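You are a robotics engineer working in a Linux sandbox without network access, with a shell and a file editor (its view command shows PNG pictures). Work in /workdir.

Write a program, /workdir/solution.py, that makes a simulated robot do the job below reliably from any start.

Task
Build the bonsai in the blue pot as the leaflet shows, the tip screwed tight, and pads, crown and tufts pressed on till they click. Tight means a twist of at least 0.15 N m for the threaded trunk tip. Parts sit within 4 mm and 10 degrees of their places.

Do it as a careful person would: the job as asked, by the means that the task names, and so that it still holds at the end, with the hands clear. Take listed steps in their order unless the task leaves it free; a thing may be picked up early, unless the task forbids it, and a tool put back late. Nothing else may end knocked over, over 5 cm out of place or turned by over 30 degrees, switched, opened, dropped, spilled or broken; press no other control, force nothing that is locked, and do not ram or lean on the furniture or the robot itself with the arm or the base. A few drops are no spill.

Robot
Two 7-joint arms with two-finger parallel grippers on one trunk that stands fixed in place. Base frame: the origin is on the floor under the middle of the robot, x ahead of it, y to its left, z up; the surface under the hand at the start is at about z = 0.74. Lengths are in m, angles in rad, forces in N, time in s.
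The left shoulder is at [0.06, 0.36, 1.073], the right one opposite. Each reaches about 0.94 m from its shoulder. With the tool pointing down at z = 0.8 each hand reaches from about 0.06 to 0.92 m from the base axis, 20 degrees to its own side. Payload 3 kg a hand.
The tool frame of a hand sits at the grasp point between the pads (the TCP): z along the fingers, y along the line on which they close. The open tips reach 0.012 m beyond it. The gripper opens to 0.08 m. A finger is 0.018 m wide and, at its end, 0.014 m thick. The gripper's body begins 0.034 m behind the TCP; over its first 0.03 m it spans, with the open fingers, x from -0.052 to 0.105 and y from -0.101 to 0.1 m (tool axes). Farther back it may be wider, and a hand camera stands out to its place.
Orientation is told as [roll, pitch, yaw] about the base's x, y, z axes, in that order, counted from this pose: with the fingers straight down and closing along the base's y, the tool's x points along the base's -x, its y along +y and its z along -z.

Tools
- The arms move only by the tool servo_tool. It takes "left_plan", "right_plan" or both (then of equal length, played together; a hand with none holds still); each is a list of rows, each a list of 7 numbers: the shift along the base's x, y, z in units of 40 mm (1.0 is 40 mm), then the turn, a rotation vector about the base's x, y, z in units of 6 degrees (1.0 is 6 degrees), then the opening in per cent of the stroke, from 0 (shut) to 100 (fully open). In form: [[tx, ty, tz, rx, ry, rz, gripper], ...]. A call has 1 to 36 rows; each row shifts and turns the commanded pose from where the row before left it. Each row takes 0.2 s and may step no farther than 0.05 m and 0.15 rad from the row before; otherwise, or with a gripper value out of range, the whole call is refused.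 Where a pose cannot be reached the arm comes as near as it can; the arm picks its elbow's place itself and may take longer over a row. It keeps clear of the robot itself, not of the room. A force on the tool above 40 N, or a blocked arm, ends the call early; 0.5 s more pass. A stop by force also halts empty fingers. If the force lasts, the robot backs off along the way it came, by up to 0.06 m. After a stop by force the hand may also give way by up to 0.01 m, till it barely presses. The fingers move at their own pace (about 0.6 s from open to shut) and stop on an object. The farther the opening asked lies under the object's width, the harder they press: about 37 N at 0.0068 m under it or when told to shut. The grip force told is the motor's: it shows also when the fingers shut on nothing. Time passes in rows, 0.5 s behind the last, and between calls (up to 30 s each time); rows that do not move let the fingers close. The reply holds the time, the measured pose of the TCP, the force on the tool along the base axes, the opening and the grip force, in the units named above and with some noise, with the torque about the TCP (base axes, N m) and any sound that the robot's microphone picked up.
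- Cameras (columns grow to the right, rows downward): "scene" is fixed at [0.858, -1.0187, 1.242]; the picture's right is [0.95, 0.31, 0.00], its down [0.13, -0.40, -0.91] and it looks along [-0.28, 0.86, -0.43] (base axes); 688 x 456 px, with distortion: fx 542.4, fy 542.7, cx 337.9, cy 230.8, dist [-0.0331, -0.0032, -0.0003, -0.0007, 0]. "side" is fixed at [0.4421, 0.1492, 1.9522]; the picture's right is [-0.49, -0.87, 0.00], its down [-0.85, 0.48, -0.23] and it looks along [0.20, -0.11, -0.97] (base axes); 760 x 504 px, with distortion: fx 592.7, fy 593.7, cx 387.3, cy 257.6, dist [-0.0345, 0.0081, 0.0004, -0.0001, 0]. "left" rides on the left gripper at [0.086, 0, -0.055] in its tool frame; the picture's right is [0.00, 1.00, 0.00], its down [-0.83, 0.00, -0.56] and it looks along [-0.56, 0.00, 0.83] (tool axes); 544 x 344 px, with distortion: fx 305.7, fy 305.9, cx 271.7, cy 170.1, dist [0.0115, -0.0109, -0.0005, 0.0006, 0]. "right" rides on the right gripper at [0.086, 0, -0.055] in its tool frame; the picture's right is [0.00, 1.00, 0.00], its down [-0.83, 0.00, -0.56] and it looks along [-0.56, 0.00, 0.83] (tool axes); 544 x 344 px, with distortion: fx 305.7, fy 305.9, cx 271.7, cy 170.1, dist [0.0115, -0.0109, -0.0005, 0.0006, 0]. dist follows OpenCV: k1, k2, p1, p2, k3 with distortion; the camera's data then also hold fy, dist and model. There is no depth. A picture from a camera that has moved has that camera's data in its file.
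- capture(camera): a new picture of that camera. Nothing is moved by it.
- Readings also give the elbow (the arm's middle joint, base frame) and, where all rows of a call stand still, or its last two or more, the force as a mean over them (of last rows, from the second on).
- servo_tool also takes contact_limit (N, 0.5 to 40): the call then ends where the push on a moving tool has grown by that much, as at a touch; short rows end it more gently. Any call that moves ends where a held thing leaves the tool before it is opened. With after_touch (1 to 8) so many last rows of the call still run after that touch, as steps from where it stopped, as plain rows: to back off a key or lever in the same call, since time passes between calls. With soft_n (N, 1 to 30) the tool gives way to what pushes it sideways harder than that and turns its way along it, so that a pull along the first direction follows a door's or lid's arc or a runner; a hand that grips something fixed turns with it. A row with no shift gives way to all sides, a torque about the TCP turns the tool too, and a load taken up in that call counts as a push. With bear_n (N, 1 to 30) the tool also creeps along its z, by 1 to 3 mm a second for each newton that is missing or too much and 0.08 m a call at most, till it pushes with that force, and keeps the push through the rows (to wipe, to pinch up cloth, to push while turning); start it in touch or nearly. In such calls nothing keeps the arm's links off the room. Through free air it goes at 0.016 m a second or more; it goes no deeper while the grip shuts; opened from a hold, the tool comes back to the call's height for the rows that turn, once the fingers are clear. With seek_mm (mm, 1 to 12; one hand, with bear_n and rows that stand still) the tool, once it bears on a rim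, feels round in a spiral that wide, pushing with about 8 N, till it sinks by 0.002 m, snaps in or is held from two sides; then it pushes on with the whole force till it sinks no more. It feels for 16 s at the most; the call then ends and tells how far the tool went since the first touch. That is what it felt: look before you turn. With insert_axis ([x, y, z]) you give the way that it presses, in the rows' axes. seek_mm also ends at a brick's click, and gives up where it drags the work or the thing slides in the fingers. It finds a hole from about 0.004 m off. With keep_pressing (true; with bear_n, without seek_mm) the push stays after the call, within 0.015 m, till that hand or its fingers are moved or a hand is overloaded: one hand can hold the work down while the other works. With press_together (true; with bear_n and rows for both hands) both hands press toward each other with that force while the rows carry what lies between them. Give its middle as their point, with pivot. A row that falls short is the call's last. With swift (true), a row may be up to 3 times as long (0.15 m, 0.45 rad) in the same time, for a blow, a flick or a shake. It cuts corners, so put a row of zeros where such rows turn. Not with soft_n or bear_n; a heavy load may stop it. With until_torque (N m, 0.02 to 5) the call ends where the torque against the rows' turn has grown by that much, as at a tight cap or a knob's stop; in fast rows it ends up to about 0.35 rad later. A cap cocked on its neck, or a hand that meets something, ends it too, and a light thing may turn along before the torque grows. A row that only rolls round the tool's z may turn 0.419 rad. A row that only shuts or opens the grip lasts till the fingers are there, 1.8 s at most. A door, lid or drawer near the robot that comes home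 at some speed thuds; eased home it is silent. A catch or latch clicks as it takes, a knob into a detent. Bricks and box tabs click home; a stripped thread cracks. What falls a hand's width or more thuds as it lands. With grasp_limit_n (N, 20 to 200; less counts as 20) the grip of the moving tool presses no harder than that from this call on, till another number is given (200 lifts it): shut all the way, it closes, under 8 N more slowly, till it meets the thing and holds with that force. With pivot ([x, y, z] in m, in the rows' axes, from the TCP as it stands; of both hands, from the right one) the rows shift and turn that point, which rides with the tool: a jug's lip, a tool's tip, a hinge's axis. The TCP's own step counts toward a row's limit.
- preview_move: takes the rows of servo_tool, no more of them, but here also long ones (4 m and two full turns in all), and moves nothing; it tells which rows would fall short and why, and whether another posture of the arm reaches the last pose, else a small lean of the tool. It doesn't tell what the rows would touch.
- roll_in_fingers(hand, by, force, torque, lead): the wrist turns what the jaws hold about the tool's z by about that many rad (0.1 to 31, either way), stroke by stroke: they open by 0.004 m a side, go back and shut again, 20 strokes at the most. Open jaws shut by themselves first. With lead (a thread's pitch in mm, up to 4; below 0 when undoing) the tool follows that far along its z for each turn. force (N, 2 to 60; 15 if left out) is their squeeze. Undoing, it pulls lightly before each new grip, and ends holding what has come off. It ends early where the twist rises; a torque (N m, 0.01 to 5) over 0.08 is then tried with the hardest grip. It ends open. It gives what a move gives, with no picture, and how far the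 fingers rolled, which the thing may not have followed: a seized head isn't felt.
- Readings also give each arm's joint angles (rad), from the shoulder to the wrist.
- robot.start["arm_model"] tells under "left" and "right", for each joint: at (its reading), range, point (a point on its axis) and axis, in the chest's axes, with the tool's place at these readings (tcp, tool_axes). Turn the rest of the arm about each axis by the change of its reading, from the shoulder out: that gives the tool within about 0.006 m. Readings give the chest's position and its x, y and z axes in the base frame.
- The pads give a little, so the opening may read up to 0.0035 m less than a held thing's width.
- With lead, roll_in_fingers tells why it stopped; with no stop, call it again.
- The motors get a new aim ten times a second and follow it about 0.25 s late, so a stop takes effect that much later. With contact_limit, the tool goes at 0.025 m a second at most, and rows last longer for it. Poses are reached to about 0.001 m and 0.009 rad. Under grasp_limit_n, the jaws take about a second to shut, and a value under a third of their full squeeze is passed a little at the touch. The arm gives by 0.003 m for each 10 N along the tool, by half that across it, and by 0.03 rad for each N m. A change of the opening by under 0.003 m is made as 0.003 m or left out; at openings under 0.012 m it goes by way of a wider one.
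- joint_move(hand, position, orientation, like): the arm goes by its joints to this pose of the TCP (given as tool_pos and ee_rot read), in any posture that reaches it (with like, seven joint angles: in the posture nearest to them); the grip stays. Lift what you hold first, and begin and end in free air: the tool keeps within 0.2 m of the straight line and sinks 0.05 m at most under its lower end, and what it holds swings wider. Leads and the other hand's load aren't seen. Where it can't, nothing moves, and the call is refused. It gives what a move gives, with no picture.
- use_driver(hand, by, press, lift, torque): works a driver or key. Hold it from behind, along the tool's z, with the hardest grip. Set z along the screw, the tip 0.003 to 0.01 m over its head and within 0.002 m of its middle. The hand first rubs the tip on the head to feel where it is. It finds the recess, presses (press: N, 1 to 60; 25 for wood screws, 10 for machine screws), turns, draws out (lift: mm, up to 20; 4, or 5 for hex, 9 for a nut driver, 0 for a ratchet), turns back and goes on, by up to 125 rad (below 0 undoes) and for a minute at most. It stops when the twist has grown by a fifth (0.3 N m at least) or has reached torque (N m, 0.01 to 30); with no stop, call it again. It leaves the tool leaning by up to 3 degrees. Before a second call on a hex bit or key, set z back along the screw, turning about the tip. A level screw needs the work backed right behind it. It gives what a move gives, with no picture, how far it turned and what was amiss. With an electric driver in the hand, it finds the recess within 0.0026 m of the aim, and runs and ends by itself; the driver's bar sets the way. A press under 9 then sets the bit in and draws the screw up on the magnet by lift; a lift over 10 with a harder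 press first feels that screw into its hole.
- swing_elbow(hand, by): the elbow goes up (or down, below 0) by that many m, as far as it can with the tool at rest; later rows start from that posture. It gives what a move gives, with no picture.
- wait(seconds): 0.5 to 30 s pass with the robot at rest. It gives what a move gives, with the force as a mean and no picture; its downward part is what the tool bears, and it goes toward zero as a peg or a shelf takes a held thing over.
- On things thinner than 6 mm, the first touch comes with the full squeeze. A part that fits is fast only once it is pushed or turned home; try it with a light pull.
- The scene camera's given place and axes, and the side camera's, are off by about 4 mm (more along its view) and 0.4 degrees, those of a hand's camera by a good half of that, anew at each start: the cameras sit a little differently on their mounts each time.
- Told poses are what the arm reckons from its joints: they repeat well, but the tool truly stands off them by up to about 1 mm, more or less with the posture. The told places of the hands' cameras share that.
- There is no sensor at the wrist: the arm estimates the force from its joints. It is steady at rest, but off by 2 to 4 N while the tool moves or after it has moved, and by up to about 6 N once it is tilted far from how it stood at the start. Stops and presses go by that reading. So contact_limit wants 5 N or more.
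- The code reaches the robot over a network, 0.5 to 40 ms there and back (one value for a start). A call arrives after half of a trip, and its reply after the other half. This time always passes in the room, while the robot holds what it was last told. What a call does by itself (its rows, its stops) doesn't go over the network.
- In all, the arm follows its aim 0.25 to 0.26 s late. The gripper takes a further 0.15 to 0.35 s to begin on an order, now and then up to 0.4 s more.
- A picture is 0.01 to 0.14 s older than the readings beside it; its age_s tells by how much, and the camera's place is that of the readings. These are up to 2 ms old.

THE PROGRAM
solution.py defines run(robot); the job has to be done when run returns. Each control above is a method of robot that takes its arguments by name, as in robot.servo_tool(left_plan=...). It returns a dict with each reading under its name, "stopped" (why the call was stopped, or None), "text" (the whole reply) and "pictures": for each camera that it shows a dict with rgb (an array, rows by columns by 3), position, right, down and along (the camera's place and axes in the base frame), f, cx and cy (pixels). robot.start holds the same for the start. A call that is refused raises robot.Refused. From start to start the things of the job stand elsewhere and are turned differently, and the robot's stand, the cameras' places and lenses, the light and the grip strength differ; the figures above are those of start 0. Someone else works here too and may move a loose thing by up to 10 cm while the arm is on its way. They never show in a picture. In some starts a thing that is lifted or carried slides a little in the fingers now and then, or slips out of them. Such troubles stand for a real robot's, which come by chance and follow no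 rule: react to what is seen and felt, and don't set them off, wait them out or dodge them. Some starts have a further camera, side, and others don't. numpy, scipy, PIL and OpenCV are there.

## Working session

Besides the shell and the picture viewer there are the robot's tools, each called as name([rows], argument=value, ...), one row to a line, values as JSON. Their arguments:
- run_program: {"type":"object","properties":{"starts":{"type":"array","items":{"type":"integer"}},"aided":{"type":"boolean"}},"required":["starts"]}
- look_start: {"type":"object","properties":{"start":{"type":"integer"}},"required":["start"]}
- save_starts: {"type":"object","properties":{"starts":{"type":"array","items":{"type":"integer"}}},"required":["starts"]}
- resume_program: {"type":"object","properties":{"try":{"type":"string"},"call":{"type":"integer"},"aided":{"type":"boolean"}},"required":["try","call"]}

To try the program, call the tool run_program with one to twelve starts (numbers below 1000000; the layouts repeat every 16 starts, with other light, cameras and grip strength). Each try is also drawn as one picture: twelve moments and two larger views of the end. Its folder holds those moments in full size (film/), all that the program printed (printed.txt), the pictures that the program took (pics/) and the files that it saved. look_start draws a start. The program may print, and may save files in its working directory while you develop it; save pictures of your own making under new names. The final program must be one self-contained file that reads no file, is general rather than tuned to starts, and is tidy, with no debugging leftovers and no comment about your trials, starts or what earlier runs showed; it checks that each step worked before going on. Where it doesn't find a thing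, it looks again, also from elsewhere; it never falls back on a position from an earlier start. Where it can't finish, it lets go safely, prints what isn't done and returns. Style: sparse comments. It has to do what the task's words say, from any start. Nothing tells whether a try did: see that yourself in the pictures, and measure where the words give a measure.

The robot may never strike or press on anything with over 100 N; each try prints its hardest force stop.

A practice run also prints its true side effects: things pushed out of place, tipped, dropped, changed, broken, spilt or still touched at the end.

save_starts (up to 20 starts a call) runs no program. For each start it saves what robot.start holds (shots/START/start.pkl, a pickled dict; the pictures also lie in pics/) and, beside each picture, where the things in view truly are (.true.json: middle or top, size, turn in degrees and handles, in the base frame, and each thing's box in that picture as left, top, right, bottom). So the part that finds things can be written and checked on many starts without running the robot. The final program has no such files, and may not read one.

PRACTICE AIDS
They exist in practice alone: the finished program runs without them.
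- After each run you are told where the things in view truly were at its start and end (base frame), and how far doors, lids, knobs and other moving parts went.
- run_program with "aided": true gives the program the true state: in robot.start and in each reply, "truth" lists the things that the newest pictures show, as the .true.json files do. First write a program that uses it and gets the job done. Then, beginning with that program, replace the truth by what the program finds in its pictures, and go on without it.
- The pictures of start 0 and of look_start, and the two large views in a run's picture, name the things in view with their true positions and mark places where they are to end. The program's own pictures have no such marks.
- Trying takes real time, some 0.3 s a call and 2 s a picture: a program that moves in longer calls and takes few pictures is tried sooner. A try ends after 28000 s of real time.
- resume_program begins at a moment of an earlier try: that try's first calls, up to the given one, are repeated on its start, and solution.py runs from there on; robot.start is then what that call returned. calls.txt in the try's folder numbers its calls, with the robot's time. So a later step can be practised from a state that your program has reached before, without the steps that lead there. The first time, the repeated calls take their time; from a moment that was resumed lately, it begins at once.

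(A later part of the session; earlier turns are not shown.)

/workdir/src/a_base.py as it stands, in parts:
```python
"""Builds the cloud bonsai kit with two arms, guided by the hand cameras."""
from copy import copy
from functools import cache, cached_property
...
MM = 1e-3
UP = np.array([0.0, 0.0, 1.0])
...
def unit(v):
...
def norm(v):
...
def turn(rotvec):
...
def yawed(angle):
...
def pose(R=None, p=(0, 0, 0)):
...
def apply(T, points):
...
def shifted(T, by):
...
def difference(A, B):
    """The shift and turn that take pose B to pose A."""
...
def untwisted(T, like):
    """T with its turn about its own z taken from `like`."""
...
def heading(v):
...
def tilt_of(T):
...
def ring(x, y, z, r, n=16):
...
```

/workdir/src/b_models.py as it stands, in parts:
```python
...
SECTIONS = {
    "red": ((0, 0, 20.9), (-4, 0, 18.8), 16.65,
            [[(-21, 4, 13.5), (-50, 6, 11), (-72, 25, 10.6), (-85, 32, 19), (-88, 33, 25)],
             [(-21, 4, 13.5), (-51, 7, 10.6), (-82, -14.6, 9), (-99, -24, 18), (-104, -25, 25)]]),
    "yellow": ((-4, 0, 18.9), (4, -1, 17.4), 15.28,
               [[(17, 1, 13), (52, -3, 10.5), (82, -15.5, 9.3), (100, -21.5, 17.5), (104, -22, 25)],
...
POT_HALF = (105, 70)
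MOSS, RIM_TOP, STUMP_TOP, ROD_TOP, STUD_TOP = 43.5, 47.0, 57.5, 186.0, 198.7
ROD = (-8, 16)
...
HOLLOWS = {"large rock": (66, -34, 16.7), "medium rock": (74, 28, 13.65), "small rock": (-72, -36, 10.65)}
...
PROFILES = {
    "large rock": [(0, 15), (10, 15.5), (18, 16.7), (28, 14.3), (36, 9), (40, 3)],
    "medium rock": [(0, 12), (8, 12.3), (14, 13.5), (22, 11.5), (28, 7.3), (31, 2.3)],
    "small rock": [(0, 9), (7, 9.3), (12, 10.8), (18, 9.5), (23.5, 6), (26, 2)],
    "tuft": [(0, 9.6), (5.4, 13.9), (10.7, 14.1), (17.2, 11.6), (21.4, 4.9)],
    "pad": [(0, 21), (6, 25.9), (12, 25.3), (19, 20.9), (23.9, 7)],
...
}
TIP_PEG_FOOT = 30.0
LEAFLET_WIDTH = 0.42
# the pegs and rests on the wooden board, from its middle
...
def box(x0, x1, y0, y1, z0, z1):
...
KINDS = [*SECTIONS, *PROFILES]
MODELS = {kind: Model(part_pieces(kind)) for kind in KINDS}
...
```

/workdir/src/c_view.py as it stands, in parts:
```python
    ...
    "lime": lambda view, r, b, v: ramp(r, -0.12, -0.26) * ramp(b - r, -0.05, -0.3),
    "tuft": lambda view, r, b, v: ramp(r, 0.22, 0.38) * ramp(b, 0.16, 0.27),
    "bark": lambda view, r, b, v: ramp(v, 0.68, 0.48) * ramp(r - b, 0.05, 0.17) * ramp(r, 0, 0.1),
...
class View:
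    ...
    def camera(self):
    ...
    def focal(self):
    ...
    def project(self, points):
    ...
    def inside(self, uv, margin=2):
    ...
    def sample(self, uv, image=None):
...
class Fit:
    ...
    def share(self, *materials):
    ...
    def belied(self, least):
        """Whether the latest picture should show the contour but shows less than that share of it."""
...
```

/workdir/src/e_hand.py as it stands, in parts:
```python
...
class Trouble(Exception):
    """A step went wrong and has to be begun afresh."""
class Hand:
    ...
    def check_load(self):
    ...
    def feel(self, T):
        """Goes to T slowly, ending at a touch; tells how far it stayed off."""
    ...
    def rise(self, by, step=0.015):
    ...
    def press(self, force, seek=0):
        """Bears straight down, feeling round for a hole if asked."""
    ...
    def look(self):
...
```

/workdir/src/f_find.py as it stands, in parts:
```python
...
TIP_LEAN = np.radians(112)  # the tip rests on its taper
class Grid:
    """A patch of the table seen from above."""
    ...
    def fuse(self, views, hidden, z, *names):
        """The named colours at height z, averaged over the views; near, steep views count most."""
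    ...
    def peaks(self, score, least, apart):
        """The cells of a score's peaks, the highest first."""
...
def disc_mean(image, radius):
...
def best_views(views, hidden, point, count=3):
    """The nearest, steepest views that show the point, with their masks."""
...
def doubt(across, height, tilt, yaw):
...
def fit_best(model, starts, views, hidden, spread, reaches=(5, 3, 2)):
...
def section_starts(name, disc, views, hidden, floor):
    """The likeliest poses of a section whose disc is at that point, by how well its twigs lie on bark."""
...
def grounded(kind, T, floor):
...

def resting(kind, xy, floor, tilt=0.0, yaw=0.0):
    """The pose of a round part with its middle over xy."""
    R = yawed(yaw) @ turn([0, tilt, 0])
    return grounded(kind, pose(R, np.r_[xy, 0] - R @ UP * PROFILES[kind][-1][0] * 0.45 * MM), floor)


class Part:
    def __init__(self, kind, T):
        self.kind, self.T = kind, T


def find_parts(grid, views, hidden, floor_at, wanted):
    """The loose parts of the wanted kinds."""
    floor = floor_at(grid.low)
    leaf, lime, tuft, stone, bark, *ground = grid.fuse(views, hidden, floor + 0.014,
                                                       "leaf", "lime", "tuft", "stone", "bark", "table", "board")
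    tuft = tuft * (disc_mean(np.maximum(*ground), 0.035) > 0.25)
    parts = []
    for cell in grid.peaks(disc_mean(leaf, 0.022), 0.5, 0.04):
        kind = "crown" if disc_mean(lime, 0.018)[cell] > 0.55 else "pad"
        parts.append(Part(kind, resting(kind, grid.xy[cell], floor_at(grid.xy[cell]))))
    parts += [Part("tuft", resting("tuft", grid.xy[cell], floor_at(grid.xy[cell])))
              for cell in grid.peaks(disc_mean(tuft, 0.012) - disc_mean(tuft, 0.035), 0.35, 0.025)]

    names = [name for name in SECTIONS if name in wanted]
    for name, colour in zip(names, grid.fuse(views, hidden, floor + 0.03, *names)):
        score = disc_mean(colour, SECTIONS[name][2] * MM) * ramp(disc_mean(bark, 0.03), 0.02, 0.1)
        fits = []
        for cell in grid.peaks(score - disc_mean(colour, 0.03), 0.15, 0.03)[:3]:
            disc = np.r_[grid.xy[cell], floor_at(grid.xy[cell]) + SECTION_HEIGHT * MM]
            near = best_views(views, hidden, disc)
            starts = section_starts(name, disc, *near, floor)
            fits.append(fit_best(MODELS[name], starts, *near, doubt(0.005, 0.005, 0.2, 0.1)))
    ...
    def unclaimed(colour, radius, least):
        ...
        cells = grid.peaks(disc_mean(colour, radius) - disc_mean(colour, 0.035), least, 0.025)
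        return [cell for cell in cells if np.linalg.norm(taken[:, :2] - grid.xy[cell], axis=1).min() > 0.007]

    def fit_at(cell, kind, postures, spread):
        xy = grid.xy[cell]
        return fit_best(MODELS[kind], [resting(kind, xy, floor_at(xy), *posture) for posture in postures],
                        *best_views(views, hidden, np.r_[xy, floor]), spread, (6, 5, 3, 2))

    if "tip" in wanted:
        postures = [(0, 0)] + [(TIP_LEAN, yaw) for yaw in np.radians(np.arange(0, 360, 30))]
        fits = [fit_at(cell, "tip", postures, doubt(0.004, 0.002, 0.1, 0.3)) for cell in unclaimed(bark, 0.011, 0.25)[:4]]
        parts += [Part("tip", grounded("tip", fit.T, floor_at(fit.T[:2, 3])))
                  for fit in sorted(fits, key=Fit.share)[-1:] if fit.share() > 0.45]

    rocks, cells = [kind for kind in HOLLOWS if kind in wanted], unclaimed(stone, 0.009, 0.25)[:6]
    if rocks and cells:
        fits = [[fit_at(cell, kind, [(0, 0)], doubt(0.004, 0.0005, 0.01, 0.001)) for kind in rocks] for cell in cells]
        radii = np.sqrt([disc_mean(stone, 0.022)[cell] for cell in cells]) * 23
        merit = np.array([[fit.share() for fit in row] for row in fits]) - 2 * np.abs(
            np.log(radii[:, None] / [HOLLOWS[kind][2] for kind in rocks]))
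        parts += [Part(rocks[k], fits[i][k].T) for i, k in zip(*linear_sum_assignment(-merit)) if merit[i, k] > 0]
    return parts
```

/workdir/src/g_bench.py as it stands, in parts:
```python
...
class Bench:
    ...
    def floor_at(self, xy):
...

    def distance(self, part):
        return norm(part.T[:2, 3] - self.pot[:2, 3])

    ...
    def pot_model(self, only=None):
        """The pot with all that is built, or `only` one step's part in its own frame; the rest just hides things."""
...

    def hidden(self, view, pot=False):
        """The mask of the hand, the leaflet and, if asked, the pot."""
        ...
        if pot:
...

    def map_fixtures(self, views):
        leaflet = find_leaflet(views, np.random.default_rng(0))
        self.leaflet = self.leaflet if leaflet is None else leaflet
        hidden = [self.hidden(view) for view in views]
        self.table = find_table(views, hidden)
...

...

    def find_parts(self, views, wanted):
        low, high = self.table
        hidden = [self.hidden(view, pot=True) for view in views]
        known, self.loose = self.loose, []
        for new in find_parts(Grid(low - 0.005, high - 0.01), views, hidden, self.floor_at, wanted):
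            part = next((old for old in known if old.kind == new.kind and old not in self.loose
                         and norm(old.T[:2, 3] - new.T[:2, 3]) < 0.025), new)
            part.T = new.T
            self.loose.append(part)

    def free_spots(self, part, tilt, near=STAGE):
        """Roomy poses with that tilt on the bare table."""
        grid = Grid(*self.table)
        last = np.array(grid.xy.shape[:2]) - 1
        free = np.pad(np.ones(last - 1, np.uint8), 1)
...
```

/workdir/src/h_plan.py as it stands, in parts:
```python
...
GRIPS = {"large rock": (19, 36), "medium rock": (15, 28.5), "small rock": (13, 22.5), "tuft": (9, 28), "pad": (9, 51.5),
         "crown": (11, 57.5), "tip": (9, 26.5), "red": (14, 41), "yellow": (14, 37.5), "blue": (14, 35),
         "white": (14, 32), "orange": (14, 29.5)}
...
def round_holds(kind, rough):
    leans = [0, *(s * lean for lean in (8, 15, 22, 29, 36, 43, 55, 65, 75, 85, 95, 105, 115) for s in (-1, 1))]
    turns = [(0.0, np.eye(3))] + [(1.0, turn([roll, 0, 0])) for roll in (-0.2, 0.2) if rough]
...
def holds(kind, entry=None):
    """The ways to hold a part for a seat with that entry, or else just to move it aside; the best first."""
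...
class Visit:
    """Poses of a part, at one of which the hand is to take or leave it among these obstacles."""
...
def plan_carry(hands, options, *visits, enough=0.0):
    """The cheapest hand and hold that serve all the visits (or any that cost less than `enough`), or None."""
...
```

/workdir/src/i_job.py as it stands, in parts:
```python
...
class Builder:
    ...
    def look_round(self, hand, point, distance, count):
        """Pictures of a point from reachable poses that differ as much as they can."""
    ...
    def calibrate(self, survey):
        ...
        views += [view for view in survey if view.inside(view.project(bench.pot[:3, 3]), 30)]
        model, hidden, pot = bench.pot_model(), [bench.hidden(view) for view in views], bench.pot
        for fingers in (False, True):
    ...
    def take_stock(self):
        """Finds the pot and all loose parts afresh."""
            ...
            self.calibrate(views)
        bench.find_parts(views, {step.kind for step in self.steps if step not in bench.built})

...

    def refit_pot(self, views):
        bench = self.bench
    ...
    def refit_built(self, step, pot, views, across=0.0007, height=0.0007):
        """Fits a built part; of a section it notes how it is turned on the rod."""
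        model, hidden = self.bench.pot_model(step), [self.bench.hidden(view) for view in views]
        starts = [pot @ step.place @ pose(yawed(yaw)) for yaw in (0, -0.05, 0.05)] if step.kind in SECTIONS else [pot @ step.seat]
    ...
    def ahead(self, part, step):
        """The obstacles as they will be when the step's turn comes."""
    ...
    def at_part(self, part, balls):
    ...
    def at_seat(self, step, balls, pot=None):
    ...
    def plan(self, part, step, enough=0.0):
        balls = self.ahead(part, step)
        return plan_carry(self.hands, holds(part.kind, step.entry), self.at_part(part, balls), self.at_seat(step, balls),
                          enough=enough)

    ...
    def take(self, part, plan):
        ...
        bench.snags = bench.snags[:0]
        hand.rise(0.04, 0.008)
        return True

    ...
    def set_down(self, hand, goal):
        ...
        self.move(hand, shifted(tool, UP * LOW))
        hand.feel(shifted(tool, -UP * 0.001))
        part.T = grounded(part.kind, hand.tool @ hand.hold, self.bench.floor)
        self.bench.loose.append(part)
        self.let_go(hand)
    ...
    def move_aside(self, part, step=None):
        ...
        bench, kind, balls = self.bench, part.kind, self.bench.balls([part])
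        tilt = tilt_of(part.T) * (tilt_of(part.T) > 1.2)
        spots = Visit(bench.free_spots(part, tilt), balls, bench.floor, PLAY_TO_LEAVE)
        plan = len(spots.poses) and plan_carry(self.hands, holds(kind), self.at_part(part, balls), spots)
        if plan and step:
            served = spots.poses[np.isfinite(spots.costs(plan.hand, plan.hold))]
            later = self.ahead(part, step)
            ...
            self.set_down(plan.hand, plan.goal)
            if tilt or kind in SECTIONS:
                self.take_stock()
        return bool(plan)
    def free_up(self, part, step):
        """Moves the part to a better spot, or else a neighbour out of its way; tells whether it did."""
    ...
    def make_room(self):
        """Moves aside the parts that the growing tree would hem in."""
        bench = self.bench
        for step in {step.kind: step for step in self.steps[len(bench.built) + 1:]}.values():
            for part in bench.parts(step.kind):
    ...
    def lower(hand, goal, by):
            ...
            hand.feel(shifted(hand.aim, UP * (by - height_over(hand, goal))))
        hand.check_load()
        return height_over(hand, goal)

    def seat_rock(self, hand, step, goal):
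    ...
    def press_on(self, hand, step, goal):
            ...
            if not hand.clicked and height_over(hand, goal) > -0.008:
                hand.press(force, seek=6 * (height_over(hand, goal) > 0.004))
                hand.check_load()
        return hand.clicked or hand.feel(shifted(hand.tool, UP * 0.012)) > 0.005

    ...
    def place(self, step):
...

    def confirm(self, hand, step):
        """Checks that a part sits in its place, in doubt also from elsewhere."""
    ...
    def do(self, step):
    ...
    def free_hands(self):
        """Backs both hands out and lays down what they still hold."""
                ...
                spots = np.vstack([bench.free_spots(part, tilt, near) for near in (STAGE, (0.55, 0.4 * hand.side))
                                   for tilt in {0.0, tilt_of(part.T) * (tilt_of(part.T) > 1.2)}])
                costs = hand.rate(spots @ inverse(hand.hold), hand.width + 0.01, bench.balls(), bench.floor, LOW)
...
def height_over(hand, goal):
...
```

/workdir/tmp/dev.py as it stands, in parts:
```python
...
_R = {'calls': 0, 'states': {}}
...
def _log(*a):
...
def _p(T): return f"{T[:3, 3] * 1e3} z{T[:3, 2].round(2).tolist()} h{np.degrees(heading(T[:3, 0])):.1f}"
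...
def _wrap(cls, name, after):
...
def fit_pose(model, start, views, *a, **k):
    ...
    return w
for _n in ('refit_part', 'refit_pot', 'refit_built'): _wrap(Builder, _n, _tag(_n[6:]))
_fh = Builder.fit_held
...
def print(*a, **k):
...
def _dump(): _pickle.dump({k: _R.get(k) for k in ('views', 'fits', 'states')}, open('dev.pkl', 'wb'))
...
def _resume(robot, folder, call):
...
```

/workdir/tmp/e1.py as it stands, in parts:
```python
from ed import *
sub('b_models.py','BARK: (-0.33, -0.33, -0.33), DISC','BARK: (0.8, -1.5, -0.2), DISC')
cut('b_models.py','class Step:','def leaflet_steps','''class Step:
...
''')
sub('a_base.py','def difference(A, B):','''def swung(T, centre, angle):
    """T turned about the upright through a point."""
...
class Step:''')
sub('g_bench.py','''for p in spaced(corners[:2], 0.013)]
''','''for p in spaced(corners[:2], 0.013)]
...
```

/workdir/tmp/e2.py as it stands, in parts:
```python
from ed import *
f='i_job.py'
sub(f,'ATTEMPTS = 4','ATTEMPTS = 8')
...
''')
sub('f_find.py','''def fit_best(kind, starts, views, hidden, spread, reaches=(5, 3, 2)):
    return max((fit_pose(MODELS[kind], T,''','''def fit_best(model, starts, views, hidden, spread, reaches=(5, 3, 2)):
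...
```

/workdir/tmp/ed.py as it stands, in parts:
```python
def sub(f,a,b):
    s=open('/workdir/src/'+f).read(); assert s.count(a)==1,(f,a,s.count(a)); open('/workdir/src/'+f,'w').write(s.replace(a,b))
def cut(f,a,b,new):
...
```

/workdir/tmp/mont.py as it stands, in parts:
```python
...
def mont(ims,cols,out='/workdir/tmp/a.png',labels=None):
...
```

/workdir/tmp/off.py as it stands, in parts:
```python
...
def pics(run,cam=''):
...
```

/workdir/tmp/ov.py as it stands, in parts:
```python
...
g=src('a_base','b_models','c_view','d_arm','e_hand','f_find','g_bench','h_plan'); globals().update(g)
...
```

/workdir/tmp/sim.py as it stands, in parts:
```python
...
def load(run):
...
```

View /workdir/tmp/a.png

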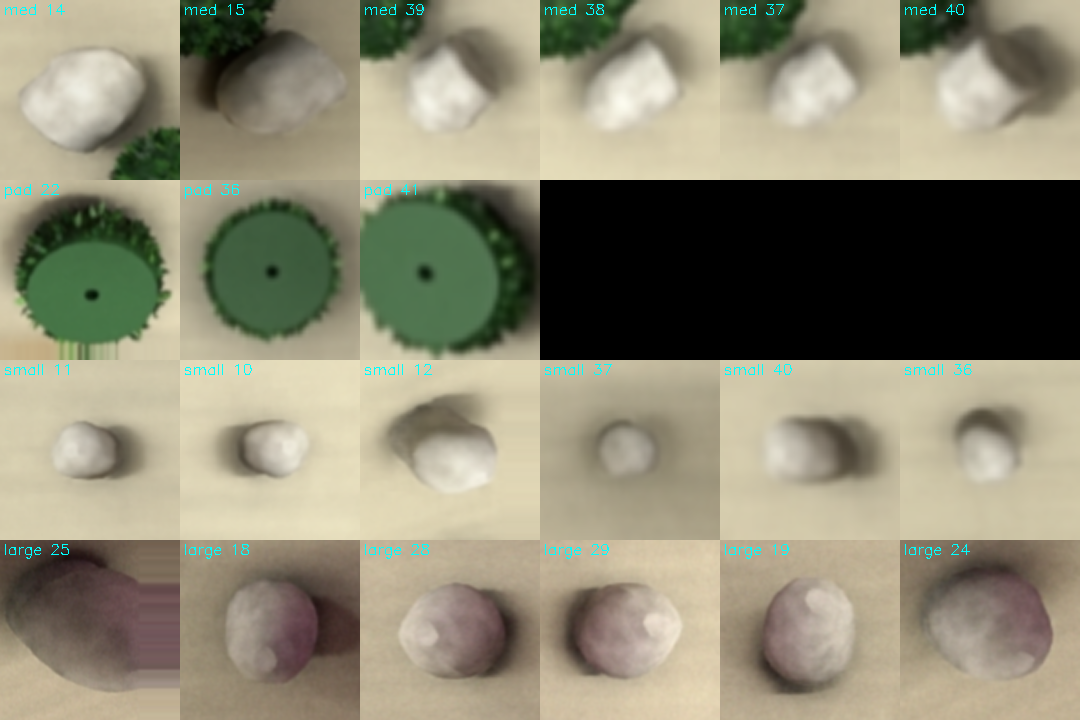

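```bash
cd /workdir/tmp && cat > e3.py <<'E'
from ed import *
f='f_find.py'
cut(f,'class Part:','def find_parts(','''def postures(kind):
    """The tilts and yaws in which a round part can lie."""
    side = [(TIP_LEAN if kind == "tip" else np.pi / 2, yaw) for yaw in np.radians(np.arange(0, 360, 30))]
    return [(0, 0), *side] + [(np.pi, 0)] * (kind in LEAFY)


def underside_seen(kind, T, views, hidden):
    """From -1 to 1: whether the pictures show the smooth underside with its dark socket where this pose has it."""
    radius, votes = PROFILES[kind][0][1], []
    smooth = apply(T, np.vstack([ring(0, 0, 0, r, 24) for r in np.linspace(6, 0.8 * radius, 4)]) * MM)
    socket = apply(T, np.vstack([ring(0, 0, 0, r, 12) for r in (0, 1.5, 3)]) * MM)
    for view, mask in zip(views, hidden):
        uv = view.project(smooth)
        if unit(T[:3, 3] - view.camera[:3, 3]) @ T[:3, 2] > 0.35 and view.inside(uv).all() and not view.sample(
                uv, np.uint8(mask)).any():
            low, middle, high = np.percentile(view.sample(uv).sum(-1), [15, 50, 85])
            votes.append(high - low < 0.2 * middle and view.sample(view.project(socket)).sum(-1).min() < 0.75 * middle)
    return 2 * np.mean(votes) - 1 if votes else 0.0


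def fit_posture(kind, middles, views, hidden):
    """The best fit of a round part that may lie any way up, with its middle near one of these points."""
    fits = []
    for middle, (tilt, yaw) in product(middles, postures(kind)):
        R = yawed(yaw) @ turn([0, tilt, 0])
        fit = fit_pose(MODELS[kind], pose(R, middle - R @ middle_of(kind)), views, doubt(0.006, 0.006, 0.06, 0.2),
                       (12, 9, 6, 4, 3), hidden)
        merit = fit.seen.sum() / (len(fit.seen) + 20) + 0.04 * (tilt == 0)
        fits.append((merit + 0.3 * underside_seen(kind, fit.T, views, hidden) if kind in LEAFY else merit, fit))
    return max(fits, key=lambda pair: pair[0])[1]


class Part:
    """A loose part; it is not `sure` where it may have tumbled, and `perched` where it lies on the pot."""

    def __init__(self, kind, T, sure=True, perched=False):
        self.kind, self.T, self.sure, self.perched = kind, T, sure, perched

    @property
    def astray(self):
        """Whether it has to be put on the table the right way up before it can be built in."""
        return self.perched or self.kind not in (*SECTIONS, "tip") and tilt_of(self.T) > 0.5

    @property
    def next_tilt(self):
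        """How to lay it down: a quarter turn nearer to upright, but the tip as it lay."""
        tilt = tilt_of(self.T)
        return TIP_LEAN * (tilt > 1.2) if self.kind == "tip" else np.pi / 2 * (tilt > 2.3)


''')
cut(f,'def resting(','def postures(','''def middle_of(kind):
    return UP * PROFILES[kind][-1][0] * 0.45 * MM


def resting(kind, xy, floor, tilt=0.0, yaw=0.0):
    """The pose of a round part with its middle over xy."""
    R = yawed(yaw) @ turn([0, tilt, 0])
    return grounded(kind, pose(R, np.r_[xy, 0] - R @ middle_of(kind)), floor)


''')
sub('b_models.py','TIP_PEG_FOOT = 30.0\n','LEAFY = ("tuft", "pad", "crown")\nTIP_PEG_FOOT = 30.0\n')
sub(f,'''        postures = [(0, 0)] + [(TIP_LEAN, yaw) for yaw in np.radians(np.arange(0, 360, 30))]
        fits = [fit_at(cell, "tip", postures, doubt(0.004, 0.002, 0.1, 0.3)) for cell in unclaimed(bark, 0.011, 0.25)[:4]]
''','''        fits = [fit_at(cell, "tip", postures("tip"), doubt(0.004, 0.002, 0.1, 0.3))
                for cell in unclaimed(bark, 0.011, 0.25)[:4]]
''')
sub(f,'def fit_at(cell, kind, postures, spread):','def fit_at(cell, kind, ways=((0, 0),), spread=doubt(0.004, 0.0005, 0.01, 0.001)):')
sub(f,'*posture) for posture in postures]','*way) for way in ways]')
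sub(f,'fit_at(cell, kind, [(0, 0)], doubt(0.004, 0.0005, 0.01, 0.001))','fit_at(cell, kind)')
cut(f,'    parts = []\n    for cell in grid.peaks(disc_mean(leaf','    names = [name for','''
    def fit_at(cell, kind, ways=((0, 0),), spread=doubt(0.004, 0.0005, 0.01, 0.001)):
        xy = grid.xy[cell]
        return fit_best(MODELS[kind], [resting(kind, xy, floor_at(xy), *way) for way in ways],
                        *best_views(views, hidden, np.r_[xy, floor]), spread, (6, 5, 3, 2))

    blobs = [("crown" if disc_mean(lime, 0.018)[cell] > 0.55 else "pad", cell)
             for cell in grid.peaks(disc_mean(leaf, 0.022), 0.45, 0.04)]
    blobs += [("tuft", cell) for cell in grid.peaks(disc_mean(tuft, 0.012) - disc_mean(tuft, 0.035), 0.35, 0.025)]
    parts = [Part(kind, resting(kind, grid.xy[cell], floor_at(grid.xy[cell])), fit_at(cell, kind).share() > 0.6)
             for kind, cell in blobs]

''')
s=open('/workdir/src/'+f).read(); i=s.rindex('    def fit_at('); j=s.index('    if "tip" in wanted'); open('/workdir/src/'+f,'w').write(s[:i]+s[j:])
sub(f,'def find_parts(grid, views, hidden, floor_at, wanted):\n    """The loose parts of the wanted kinds."""','def find_parts(grid, views, hidden, floor_at, wanted, known=()):\n    """The loose parts of the wanted kinds; the known ones help to tell the rocks apart."""')
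sub(f,'''        parts += [Part(rocks[k], fits''','''        merit += [[any(part.kind == kind and norm(part.T[:2, 3] - grid.xy[cell]) < 0.01 for part in known)
                   for kind in rocks] for cell in cells]
        parts += [Part(rocks[k], fits''')
cut('g_bench.py','    def find_parts(','    def free_spots(','''    def find_parts(self, views, wanted):
        """Finds the parts on the table; one that turns up anew may have tumbled."""
        low, high = self.table
        hidden = [self.hidden(view, pot=True) for view in views]
        known, self.loose = [part for part in self.loose if not part.perched], []
        for new in find_parts(Grid(low - 0.005, high - 0.01), views, hidden, self.floor_at, wanted, known):
            part = next((old for old in known if old.kind == new.kind and old not in self.loose
                         and norm(old.T[:2, 3] - new.T[:2, 3]) < 0.025), None)
            if part is None:
                part, new.sure = new, new.sure and not (known or self.built)
            part.T = new.T
            self.loose.append(part)

''')
sub('h_plan.py','95, 105, 115)','95, 105, 115, 122, 129, 136, 143)')
E
python3 e3.py && cat > q57.py <<'E'
from sim import *
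from ov import views as getviews
import time
def surveyviews(run,get,first=1):
    D=pickle.load(open(glob.glob(f'/workdir/runs/{run}*/dev.pkl')[-1],'rb')); V=D['views']
    last={V[n][0]:V[n] for n in V}; vs=[get(n) for n in range(first,first+12)]
    for v in vs: v.mount,v.gain=last[V[v.n][0]][2:4]
    return vs
if __name__=='__main__':
  for run in sys.argv[1:]:
    get,fits=getviews(run); B=load(run); b=B.bench; vs=surveyviews(run,get); b.loose=[]
    t=time.time(); b.find_parts(vs,set(KINDS)); hid=[b.hidden(v,pot=True) for v in vs]
    print(run,len(b.loose),round(time.time()-t),' '.join(f"{p.kind[0]}{fit_best(MODELS[p.kind],[p.T],*best_views(vs,hid,p.T[:3,3]),doubt(0.004, 0.0005, 0.01, 0.001),(6,5,3,2)).share():.2f}" for p in b.loose if p.kind in LEAFY), [round(np.degrees(tilt_of(p.T))) for p in b.loose if p.kind=='tip'])
E
python3 q57.py 034_start80 034_start82 034_start84 034_start85 034_start86 034_start87 034_start88 034_start95
cat > q58.py <<'E'
from sim import *
from ov import views as getviews
get,fits=getviews('035_start88')
for kind,p,ns in (('medium rock',(.713,-.317,.753),(14,15,39)),('medium rock',(.716,-.313,.753),(14,15)),('pad',(.376,-.381,.75),(22,36)),('pad',(.686,-.455,.75),(14,15)),('small rock',(.593,-.334,.753),(10,11,12)),('large rock',(.594,.506,.76),(18,19,28)),('tuft',(.521,.52,.75),(18,19))):
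    vs=[get(n) for n in ns]; hid=[v.mask() for v in vs]; out=[]
    for tilt,yaw in postures(kind):
        R=yawed(yaw)@turn([0,tilt,0]); f=fit_pose(MODELS[kind],pose(R,np.array(p)-R@middle_of(kind)),vs,doubt(0.006,0.006,0.06,0.2),(12,9,6,4,3),hid)
        out.append(f"{f.share():.2f}"+(f"/{underside_seen(kind,f.T,vs,hid):.0f}" if kind in LEAFY else ''))
    f=fit_posture(kind,[np.array(p)],vs,hid); print(kind,' '.join(out),'->',np.degrees([tilt_of(f.T),heading(f.T[:3,2])]).round(),apply(f.T,middle_of(kind))*1e3)
E
python3 q58.py
```

```text
034_start80 20 3 c0.97 p0.99 p0.92 p0.99 p0.99 p0.99 p0.94 p0.99 p0.99 t0.99 t1.00 [110]
034_start82 20 3 c0.93 p0.99 p0.99 p0.99 p0.99 p1.00 p1.00 p1.00 p0.99 t1.00 t1.00 [96]
034_start84 20 3 c0.94 p1.00 p1.00 p0.97 p0.99 p1.00 p1.00 p0.99 p1.00 t0.99 t0.96 [111]
034_start85 20 3 c0.98 p1.00 p0.99 p1.00 p0.97 p0.96 p1.00 p0.99 p1.00 t0.96 t1.00 [104]
034_start86 20 4 c0.96 p0.99 p0.99 p0.99 p0.94 p1.00 p1.00 p0.98 p0.99 t0.98 t0.99 [104]
034_start87 23 4 c0.96 p0.97 p0.99 p1.00 p1.00 p0.99 p1.00 p1.00 p0.99 t0.99 t1.00 t0.20 t0.23 t0.23 [100]
034_start88 22 3 c0.99 p0.99 p0.96 p0.98 p1.00 p1.00 p1.00 p1.00 p0.99 t1.00 t0.94 t0.27 t0.27 [113]
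034_start95 20 3 c0.94 p0.95 p0.99 p1.00 p0.99 p0.97 p1.00 p0.97 p1.00 t0.99 t0.98 [113]
medium rock 0.33 0.56 0.46 0.40 0.49 0.47 0.50 0.54 0.37 0.32 0.43 0.57 0.72 -> [ 90. -48.] [ 711.56 -316.47  753.15]
medium rock 0.36 0.53 0.47 0.38 0.54 0.55 0.50 0.55 0.52 0.32 0.50 0.74 0.73 -> [ 90. -55.] [ 712.49 -314.04  749.45]
pad 0.96/0 0.78/0 0.80/0 0.54/0 0.37/0 0.50/-1 0.68/-1 0.68/-1 0.63/-1 0.52/-1 0.47/0 0.60/0 0.73/0 0.98/1 -> [ 178. -155.] [ 375.9  -381.26  750.67]
pad 1.00/0 0.84/-1 0.77/0 0.75/0 0.82/0 0.84/0 0.77/0 0.77/0 0.74/0 0.74/0 0.75/0 0.86/0 0.79/0 1.00/-1 -> [   1. -131.] [ 685.34 -455.85  751.61]
small rock 0.79 0.42 0.51 0.43 0.46 0.40 0.45 0.47 0.42 0.40 0.47 0.42 0.42 -> [ 2. 21.] [ 593.2  -335.4   751.64]
large rock 0.79 0.61 0.44 0.45 0.58 0.40 0.46 0.57 0.47 0.55 0.47 0.43 0.65 -> [  1. 135.] [595.21 506.45 759.21]
tuft 0.99/0 0.91/0 0.95/0 0.98/0 0.89/0 0.94/0 0.87/0 0.88/0 0.90/0 0.89/0 0.97/0 0.92/0 0.90/0 0.99/-1 -> [  0. 105.] [520.74 520.38 749.08]
```

```bash
cd /workdir/tmp && cat > e4.py <<'E'
from ed import *
f='f_find.py'
cut(f,'    parts = [Part(kind, resting(kind, grid.xy[cell], floor_at(grid.xy[cell])), fit_at','    names = [name for','''    parts = [Part(kind, resting(kind, grid.xy[cell], floor_at(grid.xy[cell])), share > 0.85)
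             for kind, cell in blobs for share in [fit_at(cell, kind).share()] if share > 0.4]

''')
sub(f,'tilt_of(self.T) > 0.5','tilt_of(self.T) > 0.25')
sub('c_view.py','''    "tuft": lambda''','''    "pad": lambda view, r, b, v: view.layer("leaf") * (1 - view.layer("lime")),
    "tuft": lambda''')
f='g_bench.py'
cut(f,'    def hidden(','    def map_fixtures','''    def tree_bodies(self):
        return [body for step in self.built for body in MODELS[step.kind].bodies(self.pot @ step.seat)]

    def pot_bodies(self):
        x, y = POT_HALF
        return [apply(self.pot, box(-x, x, -y, y, 0, RIM_TOP) * MM), *self.pot_model().bodies(self.pot)]

    def masks(self, views, bodies=()):
        """For each view, the mask of the hand, the leaflet and the given bodies."""
        if self.leaflet is not None:
            bodies = [*bodies, np.vstack([self.leaflet, self.leaflet * [1, 1, 0] + UP * self.floor])]
        return [view.mask(bodies) for view in views]

''')
s=open('/workdir/src/'+f).read()
s=s.replace('[self.hidden(view) for view in views]','self.masks(views)').replace('[self.hidden(view, pot=True) for view in views]','self.masks(views, self.pot_bodies())')
open('/workdir/src/'+f,'w').write(s)
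sub(f,'    def free_spots(','''    def find_perched(self, kind, views):
        """The best fit of a part that may have fallen onto the pot or the tree."""
        bodies = self.tree_bodies() + [body for part in self.loose for body in MODELS[part.kind].bodies(part.T)]
        hidden = self.masks(views, bodies)
        top = max([MOSS * MM] + [step.place[2, 3] + 0.03 for step in self.built]) + 0.04
        points = apply(self.pot, np.mgrid[-0.14:0.14:0.005, -0.11:0.13:0.005, MOSS * MM:top:0.005].reshape(3, -1, 1).T)
        points = points.reshape(56, -1, 3)
        colour = "stone" if kind in HOLLOWS else {"crown": "lime", "tip": "bark"}.get(kind, kind)
        radius, score = GRIPS[kind][1] * MM / 2, 0
        for view, mask in zip(views, hidden):
            size = radius * view.focal[0] / norm(view.camera[:3, 3] - points.mean((0, 1)))
            layer = np.where(mask, 0, view.layer(colour) - 0.3).astype(np.float32)
            uv = view.project(points)
            score += view.inside(uv) * view.sample(uv, cv2.GaussianBlur(layer, (0, 0), size / 2))
        middles = []
        for _ in range(4):
            middles.append(points.reshape(-1, 3)[score.argmax()])
            score[np.linalg.norm(points - middles[-1], axis=-1) < 0.02] = -np.inf
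        if kind in SECTIONS:
            starts = [T for disc in middles for T in section_starts(kind, disc, views, hidden, self.floor)]
            return fit_best(MODELS[kind], starts, views, hidden, doubt(0.005, 0.005, 0.3, 0.1), (10, 7, 5, 3, 2))
        return fit_posture(kind, middles, views, hidden)

    def free_spots(''')
f='i_job.py'
s=open('/workdir/src/'+f).read()
for a in ('[bench.hidden(view) for view in views]',): s=s.replace(a,'bench.masks(views)')
s=s.replace('[self.bench.hidden(view) for view in views]','self.bench.masks(views)')
open('/workdir/src/'+f,'w').write(s)
cut(f,'        bench.find_parts(views, {step.kind','    def refit_pot','''        wanted, closer = Counter(step.kind for step in self.steps if step not in bench.built), []
        bench.find_parts(views, wanted)
        if wanted - bench.count():
            closer = sum((self.look_round(hand, apply(bench.pot, UP * 0.09), 0.25, 4) for hand in self.hands[::-1]), [])
            self.refit_pot(closer)
            bench.find_parts(views + closer, wanted)
        for part in [part for part in bench.loose if not part.sure and part.kind not in (*SECTIONS, "tip")]:
            self.inspect(part)
        for kind in wanted - bench.count() if closer else ():
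            self.search_pot(kind, closer)

    def inspect(self, part):
        """Looks closely at which way up a part lies."""
        bench, middle = self.bench, apply(part.T, middle_of(part.kind))
        views = self.look_round(self.hands[int(middle[1] < 0)], middle, 0.19, 3)
        if views:
            fit = fit_posture(part.kind, [middle], views, bench.masks(views, bench.pot_bodies()))
            part.sure, xy = tilt_of(fit.T) < 0.2, fit.T[:2, 3]
            part.T = resting(part.kind, xy, bench.floor_at(xy)) if part.sure else fit.T
            if fit.share() < 0.35:
                bench.loose.remove(part)

    def search_pot(self, kind, views):
        """Looks on the pot for a part that is missing from the table; it may have dropped into its place."""
        bench, step = self.bench, self.steps[len(self.bench.built)]
        if kind == step.kind and kind not in LEAFY:
            bench.built.append(step)
            if self.sits(step, views, 0.002, step.entry * (kind == "tip")):
                return
            bench.built.remove(step)
        fit = bench.find_perched(kind, views)
        if fit.share() > 0.55:
            bench.loose.append(Part(kind, fit.T, perched=True))

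    def refit_part(self, part, views):
        bench, T = self.bench, part.T
        free = part.kind in SECTIONS or part.perched or tilt_of(T) > 0.1
        spread = doubt(0.004, 0.003, 0.06, 0.1) if free else doubt(0.004, 0.0005, 0.005, 0.001)
        hidden = bench.masks(views, bench.tree_bodies() if part.perched else bench.pot_bodies())
        fit = fit_pose(MODELS[part.kind], T, views, spread, (10, 6, 4, 3), hidden)
        if fit.belied(0.25 if part.kind in HOLLOWS else 0.45):
            raise Trouble(f"the {part.kind} is not where it was")
        part.T = fit.T if part.kind in SECTIONS else untwisted(fit.T, T)

''')
sub('g_bench.py','    def distance(self','''    def count(self):
        return Counter(part.kind for part in self.loose)

    def distance(self''')
sub('a_base.py','from copy import copy','from collections import Counter\nfrom copy import copy')
cut(f,'    def confirm(','    def do(','''    def sits(self, step, views, across, above=0.0):
        """Whether the pictures show a built part in its place, or at most that far above it."""
        pot = self.refit_pot(views)
        fit = self.refit_built(step, pot, views, across, 0.004)
        miss = difference(fit.T, pot @ step.seat)[:3]
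        miss[2] -= np.clip(miss[2], 0, above + 0.0025 * (step.kind in SECTIONS))
        return fit.share() > 0.55 and norm(miss) < 0.0035

    def confirm(self, hand, step):
        """Checks that a part sits in its place, in doubt also from elsewhere."""
        views, seat = [hand.look()], (self.bench.pot @ step.seat)[:3, 3]
        if not self.sits(step, views, 0.0007) and not self.sits(step, self.look_round(hand, seat, 0.2, 3) + views, 0.002):
            if step.kind != "tip":
                self.bench.built.remove(step)
            raise Trouble(f"the {step.name} does not sit in its place")

''')
sub(f,'''        balls = self.ahead(part, step)
        return plan_carry(self.hands, holds(part.kind, step.entry), self.at_part(part, balls), self.at_seat(step, balls),
                          enough=enough)''','''        balls, options = self.ahead(part, step), [] if part.astray else holds(part.kind, step.entry)
        return plan_carry(self.hands, options, self.at_part(part, balls), self.at_seat(step, balls), enough=enough)''')
sub(f,'''        hand.rise(0.04, 0.008)
        return True''','''        rod = apply(bench.pot, np.r_[ROD, STUD_TOP] * MM) - part.T[:3, 3]
        hand.rise(0.04 + max(rod[2], 0) * (norm(rod[:2]) < 0.01), 0.008)
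        return True''')
sub(f,'''        hand.feel(shifted(tool, -UP * 0.001))
        part.T = grounded(part.kind, hand.tool @ hand.hold, self.bench.floor)
''','''        hand.feel(shifted(tool, -UP * (0.004 if part.astray else 0.001)))
        hand.check_load()
        part.sure, part.perched = not part.astray, False
        part.T = grounded(part.kind, hand.tool @ hand.hold, self.bench.floor)
''')
sub(f,'''        tilt = tilt_of(part.T) * (tilt_of(part.T) > 1.2)
        spots = Visit(bench.free_spots(part, tilt), balls''','''        spots = Visit(bench.free_spots(part, part.next_tilt), balls''')
sub(f,'        if plan and step:\n','        if plan and step and not part.astray:\n')
sub(f,'            if tilt or kind in SECTIONS:\n','            if part.next_tilt or kind in SECTIONS or not part.sure:\n')
sub(f,'''        """Moves aside the parts that the growing tree would hem in."""
        bench = self.bench
''','''        """Rights the parts that have tumbled, and moves aside those that the growing tree would hem in."""
        bench = self.bench
        for _ in range(6):
            if not any(self.free_up(part, None) for part in bench.loose[:] if part.astray):
                break
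''')
sub(f,'{0.0, tilt_of(part.T) * (tilt_of(part.T) > 1.2)}','{0.0, part.next_tilt}')
sub(f,'''                hand.press(force, seek=6 * (height_over(hand, goal) > 0.004))
                hand.check_load()
        return hand.clicked or hand.feel''','''                hand.check_load()
                hand.press(force, seek=6 * (height_over(hand, goal) > 0.004))
        return hand.clicked or hand.feel''')
s=open('dev.py').read()
s=s.replace("for _n in ('refit_part',","""def _insp(f, self, part):
    f(self, part); _log('inspect', part.kind, _p(part.T), part.sure, part in self.bench.loose, _R['n'])
_wrap(Builder, 'inspect', _insp)
def _perch(f, self, kind, views):
    fit = f(self, kind, views); _log('perched', kind, [v.n for v in views], _p(fit.T), f'{fit.share():.2f} n{len(fit.seen)}')
    _R.setdefault('fits', []).append(('perch', [v.n for v in views], MODELS[kind].points, MODELS[kind].pieces, fit.T, fit.T)); return fit
_wrap(Bench, 'find_perched', _perch)
for _n in ('refit_part',""")
open('dev.py','w').write(s)
E
python3 e4.py; grep -n "hidden(" ../src/*.py; cat > x2.py <<'E'


def run(robot):
    B = _resume(robot, '035_start88', 293); b = B.bench
    try:
        for p in b.loose:
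            if p.kind == 'medium rock' or p.kind == 'pad' and p.T[0, 3] < 0.39: p.sure = False
        for _ in range(3):
            try:
                B.free_hands(); B.take_stock()
                for _ in range(6):
                    if not any(B.free_up(part, None) for part in b.loose[:] if part.astray): break
                break
            except Trouble as e: print(e)
    finally: _dump()
E
./mk.sh tmp/dev.py tmp/x2.py; tail -2 ../runs/035_start88/calls.txt
```

```text
2297 solution.py
292 564.6 s servo_tool
293 564.6 s capture
```

resume_program(try="035_start88", call=293)

```text
start 88: the program crashed; ended at 679 s after 59 calls; force stops 0; side effects: none; picture: runs/036_start88/film.png
truly, at the start (base frame, m): glazed pot middle [0.591, -0.021, 0.839], turned -82.0 degrees; large rock middle [0.406, -0.022, 0.76], turned -90.0 degrees; medium rock middle [0.35, 0.11, 0.755], turned -67.0 degrees; small rock middle [0.775, -0.316, 0.753], turned 42.0 degrees; thickest trunk section middle [0.383, 0.336, 0.761], turned 146.0 degrees; thick trunk section middle [0.403, 0.527, 0.755], turned 119.0 degrees; medium trunk section middle [0.491, 0.195, 0.767], turned 62.0 degrees; thin trunk section middle [0.549, 0.401, 0.768], turned 116.0 degrees; thinnest trunk section middle [0.712, -0.021, 0.759], turned 96.0 degrees; blossom tuft middle [0.443, 0.098, 0.75], turned -75.0 degrees; blossom tuft middle [0.381, -0.11, 0.75], turned 72.0 degrees; foliage pad middle [0.47, -0.278, 0.75], turned -78.0 degrees; foliage pad middle [0.489, -0.453, 0.75], turned 149.0 degrees; foliage pad middle [0.407, -0.359, 0.75], turned 90.0 degrees; foliage pad middle [0.489, -0.204, 0.75], turned -93.0 degrees; foliage pad middle [0.448, -0.117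, 0.75], turned -150.0 degrees
truly, at the end (base frame, m): glazed pot middle [0.591, -0.021, 0.839], turned -82.0 degrees; large rock middle [0.594, 0.506, 0.76], turned 27.0 degrees; medium rock middle [0.578, -0.278, 0.753], turned 176.0 degrees; small rock middle [0.593, -0.334, 0.753], turned 87.0 degrees; thickest trunk section middle [0.383, 0.336, 0.761], turned 146.0 degrees; thick trunk section middle [0.679, 0.542, 0.769], turned 34.0 degrees; medium trunk section middle [0.491, 0.195, 0.767], turned 62.0 degrees; thin trunk section middle [0.559, 0.33, 0.768], turned 114.0 degrees; thinnest trunk section middle [0.388, 0.034, 0.759], turned 0.0 degrees; blossom tuft middle [0.443, 0.098, 0.75], turned -75.0 degrees; blossom tuft middle [0.519, 0.52, 0.75], turned 72.0 degrees; foliage pad middle [0.47, -0.278, 0.75], turned -78.0 degrees; foliage pad middle [0.685, -0.455, 0.75], turned 179.0 degrees; foliage pad middle [0.365, -0.381, 0.765], turned 90.0 degrees; foliage pad middle [0.489, -0.204, 0.75], turned -93.0 degrees; foliage pad middle [0.448, -0.117, 0.75], turned -150.0 degrees
Traceback (most recent call last):
  File "solution.py", line 2292, in run
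    B.free_hands(); B.take_stock()
                    ~~~~~~~~~~~~^^
  File "solution.py", line 2152, in g
    return after(f, self, *a, **k)
  File "solution.py", line 2213, in _stock
    f(self); b = self.bench
    ~^^^^^^
  File "solution.py", line 1622, in take_stock
    self.search_pot(kind, closer)
    ~~~~~~~~~~~~~~~^^^^^^^^^^^^^^
  File "solution.py", line 1643, in search_pot
    fit = bench.find_perched(kind, views)
  File "solution.py", line 2152, in g
    return after(f, self, *a, **k)
  File "solution.py", line 2202, in _perch
    fit = f(self, kind, views); _log('perched', kind, [v.n for v in views], _p(fit.T), f'{fit.share():.2f} n{len(fit.seen)}')
  File "solution.py", line 1352, in find_perched
    points = points.reshape(56, -1, 3)
ValueError: cannot reshape array of size 65664 into shape (56,newaxis,3)
```

```bash
cd /workdir && grep -v "elbow" runs/036_start88/log.txt | cut -c1-260 | head -40; cd tmp; python3 - <<'E'
from off import *
P=pics('036_start88'); print(len(P))
E
```

```text
[651|11|c342]    pot [13, 14, 15, 16, 17, 18, 19, 20] [0.1 0.2 0.5]mm [-0.  0.  0.]deg share 0.87 n6064 last 0.90 n734
[679|16|c352] inspect medium rock [ 575.1 -263.6  755.7] z[0.12, -0.99, -0.04] h107.5 False True 23
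24
```

View /workdir/runs/036_start88/film.png

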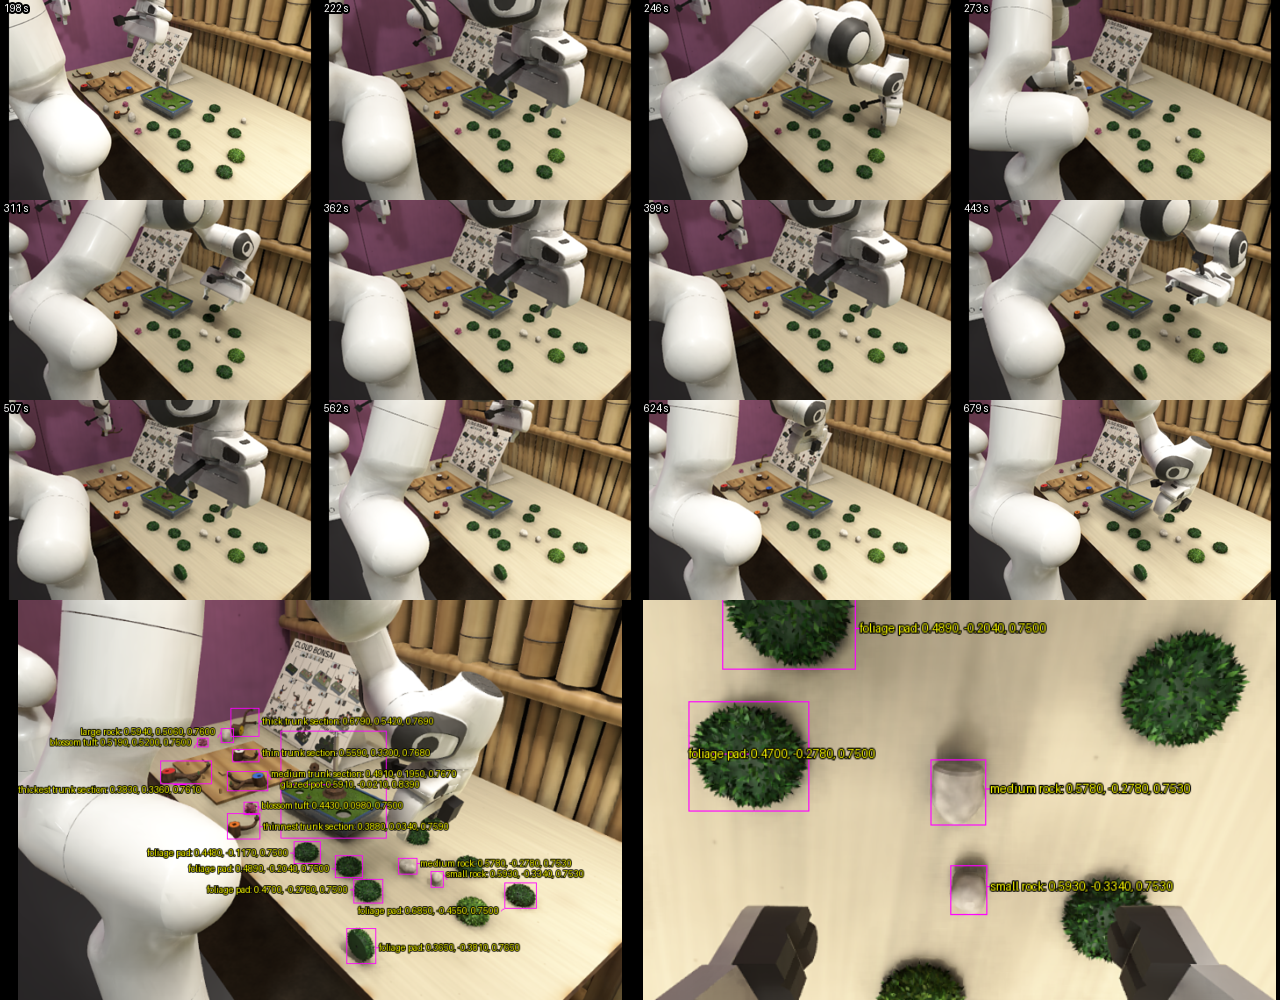

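```bash
cd /workdir/tmp && cat > crop.py <<'E'
from ov import *
def crops(run,things,n=6,px=180,first=1):
    get,fits=views(run); D=pickle.load(open(f'/workdir/runs/{run}/dev.pkl','rb')); ims=[];lab=[]
    allv=[get(k) for k in D['views'] if k>=first]
    for p,nm,size in things:
        p=np.array(p); vs=[v for v in allv if v.inside(v.project(p),15) and not v.mask()[tuple(np.int32(v.project(p))[::-1])]]
        vs.sort(key=lambda v:norm(v.camera[:3,3]-p))
        for v in vs[:n]:
            s=int(size*305/norm(v.camera[:3,3]-p))
            ims.append(cv2.resize(cv2.getRectSubPix(np.uint8(v.rgb[...,::-1]),(s,s),tuple(v.project(p))),(px,px),interpolation=cv2.INTER_CUBIC)); lab.append(f'{nm} {v.n}')
        while len(ims)%n: ims.append(ims[-1]*0); lab.append('')
    mont(ims,n,labels=lab)
E
python3 -c "
from crop import *
crops('036_start88',[((.365,-.381,.765),'pad',.09),((.679,.542,.765),'yel',.2)],4,240)"
cat > q59.py <<'E'
from sim import *
from ov import views as getviews
from q57 import surveyviews
get,fits=getviews('036_start88'); B=load('036_start88'); b=B.bench; vs=surveyviews('036_start88',get); b.loose=[]
b.map_fixtures(vs); hid=b.masks(vs,b.pot_bodies()); g=Grid(b.table[0]-.005,b.table[1]-.01); print(b.table)
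leaf=g.fuse(vs,hid,b.floor+.014,'leaf')[0]; m=disc_mean(leaf,.022); print([((g.xy[c]*1e3).round().tolist(),m[c].round(2)) for c in g.peaks(m,.2,.04)])
b.find_parts(vs,set(KINDS)); print(Counter(p.kind for p in b.loose),[(p.kind,p.T[:2,3].round(3)) for p in b.loose if not p.sure])
E
python3 q59.py
```

```text
(array([ 0.33, -0.62]), array([1.03, 0.66]))
[([580.0, -430.0], np.float64(1.0)), ([683.0, -455.0], np.float64(1.0)), ([753.0, -175.0], np.float64(1.0)), ([445.0, -118.0], np.float64(1.0)), ([678.0, -345.0], np.float64(1.0)), ([488.0, -205.0], np.float64(0.99)), ([673.0, -213.0], np.float64(0.99)), ([470.0, -280.0], np.float64(0.99)), ([365.0, -383.0], np.float64(0.56))]
Counter({'pad': 7, 'tuft': 2, 'crown': 1, 'red': 1, 'blue': 1, 'white': 1, 'orange': 1, 'tip': 1, 'medium rock': 1, 'small rock': 1, 'large rock': 1}) []
```

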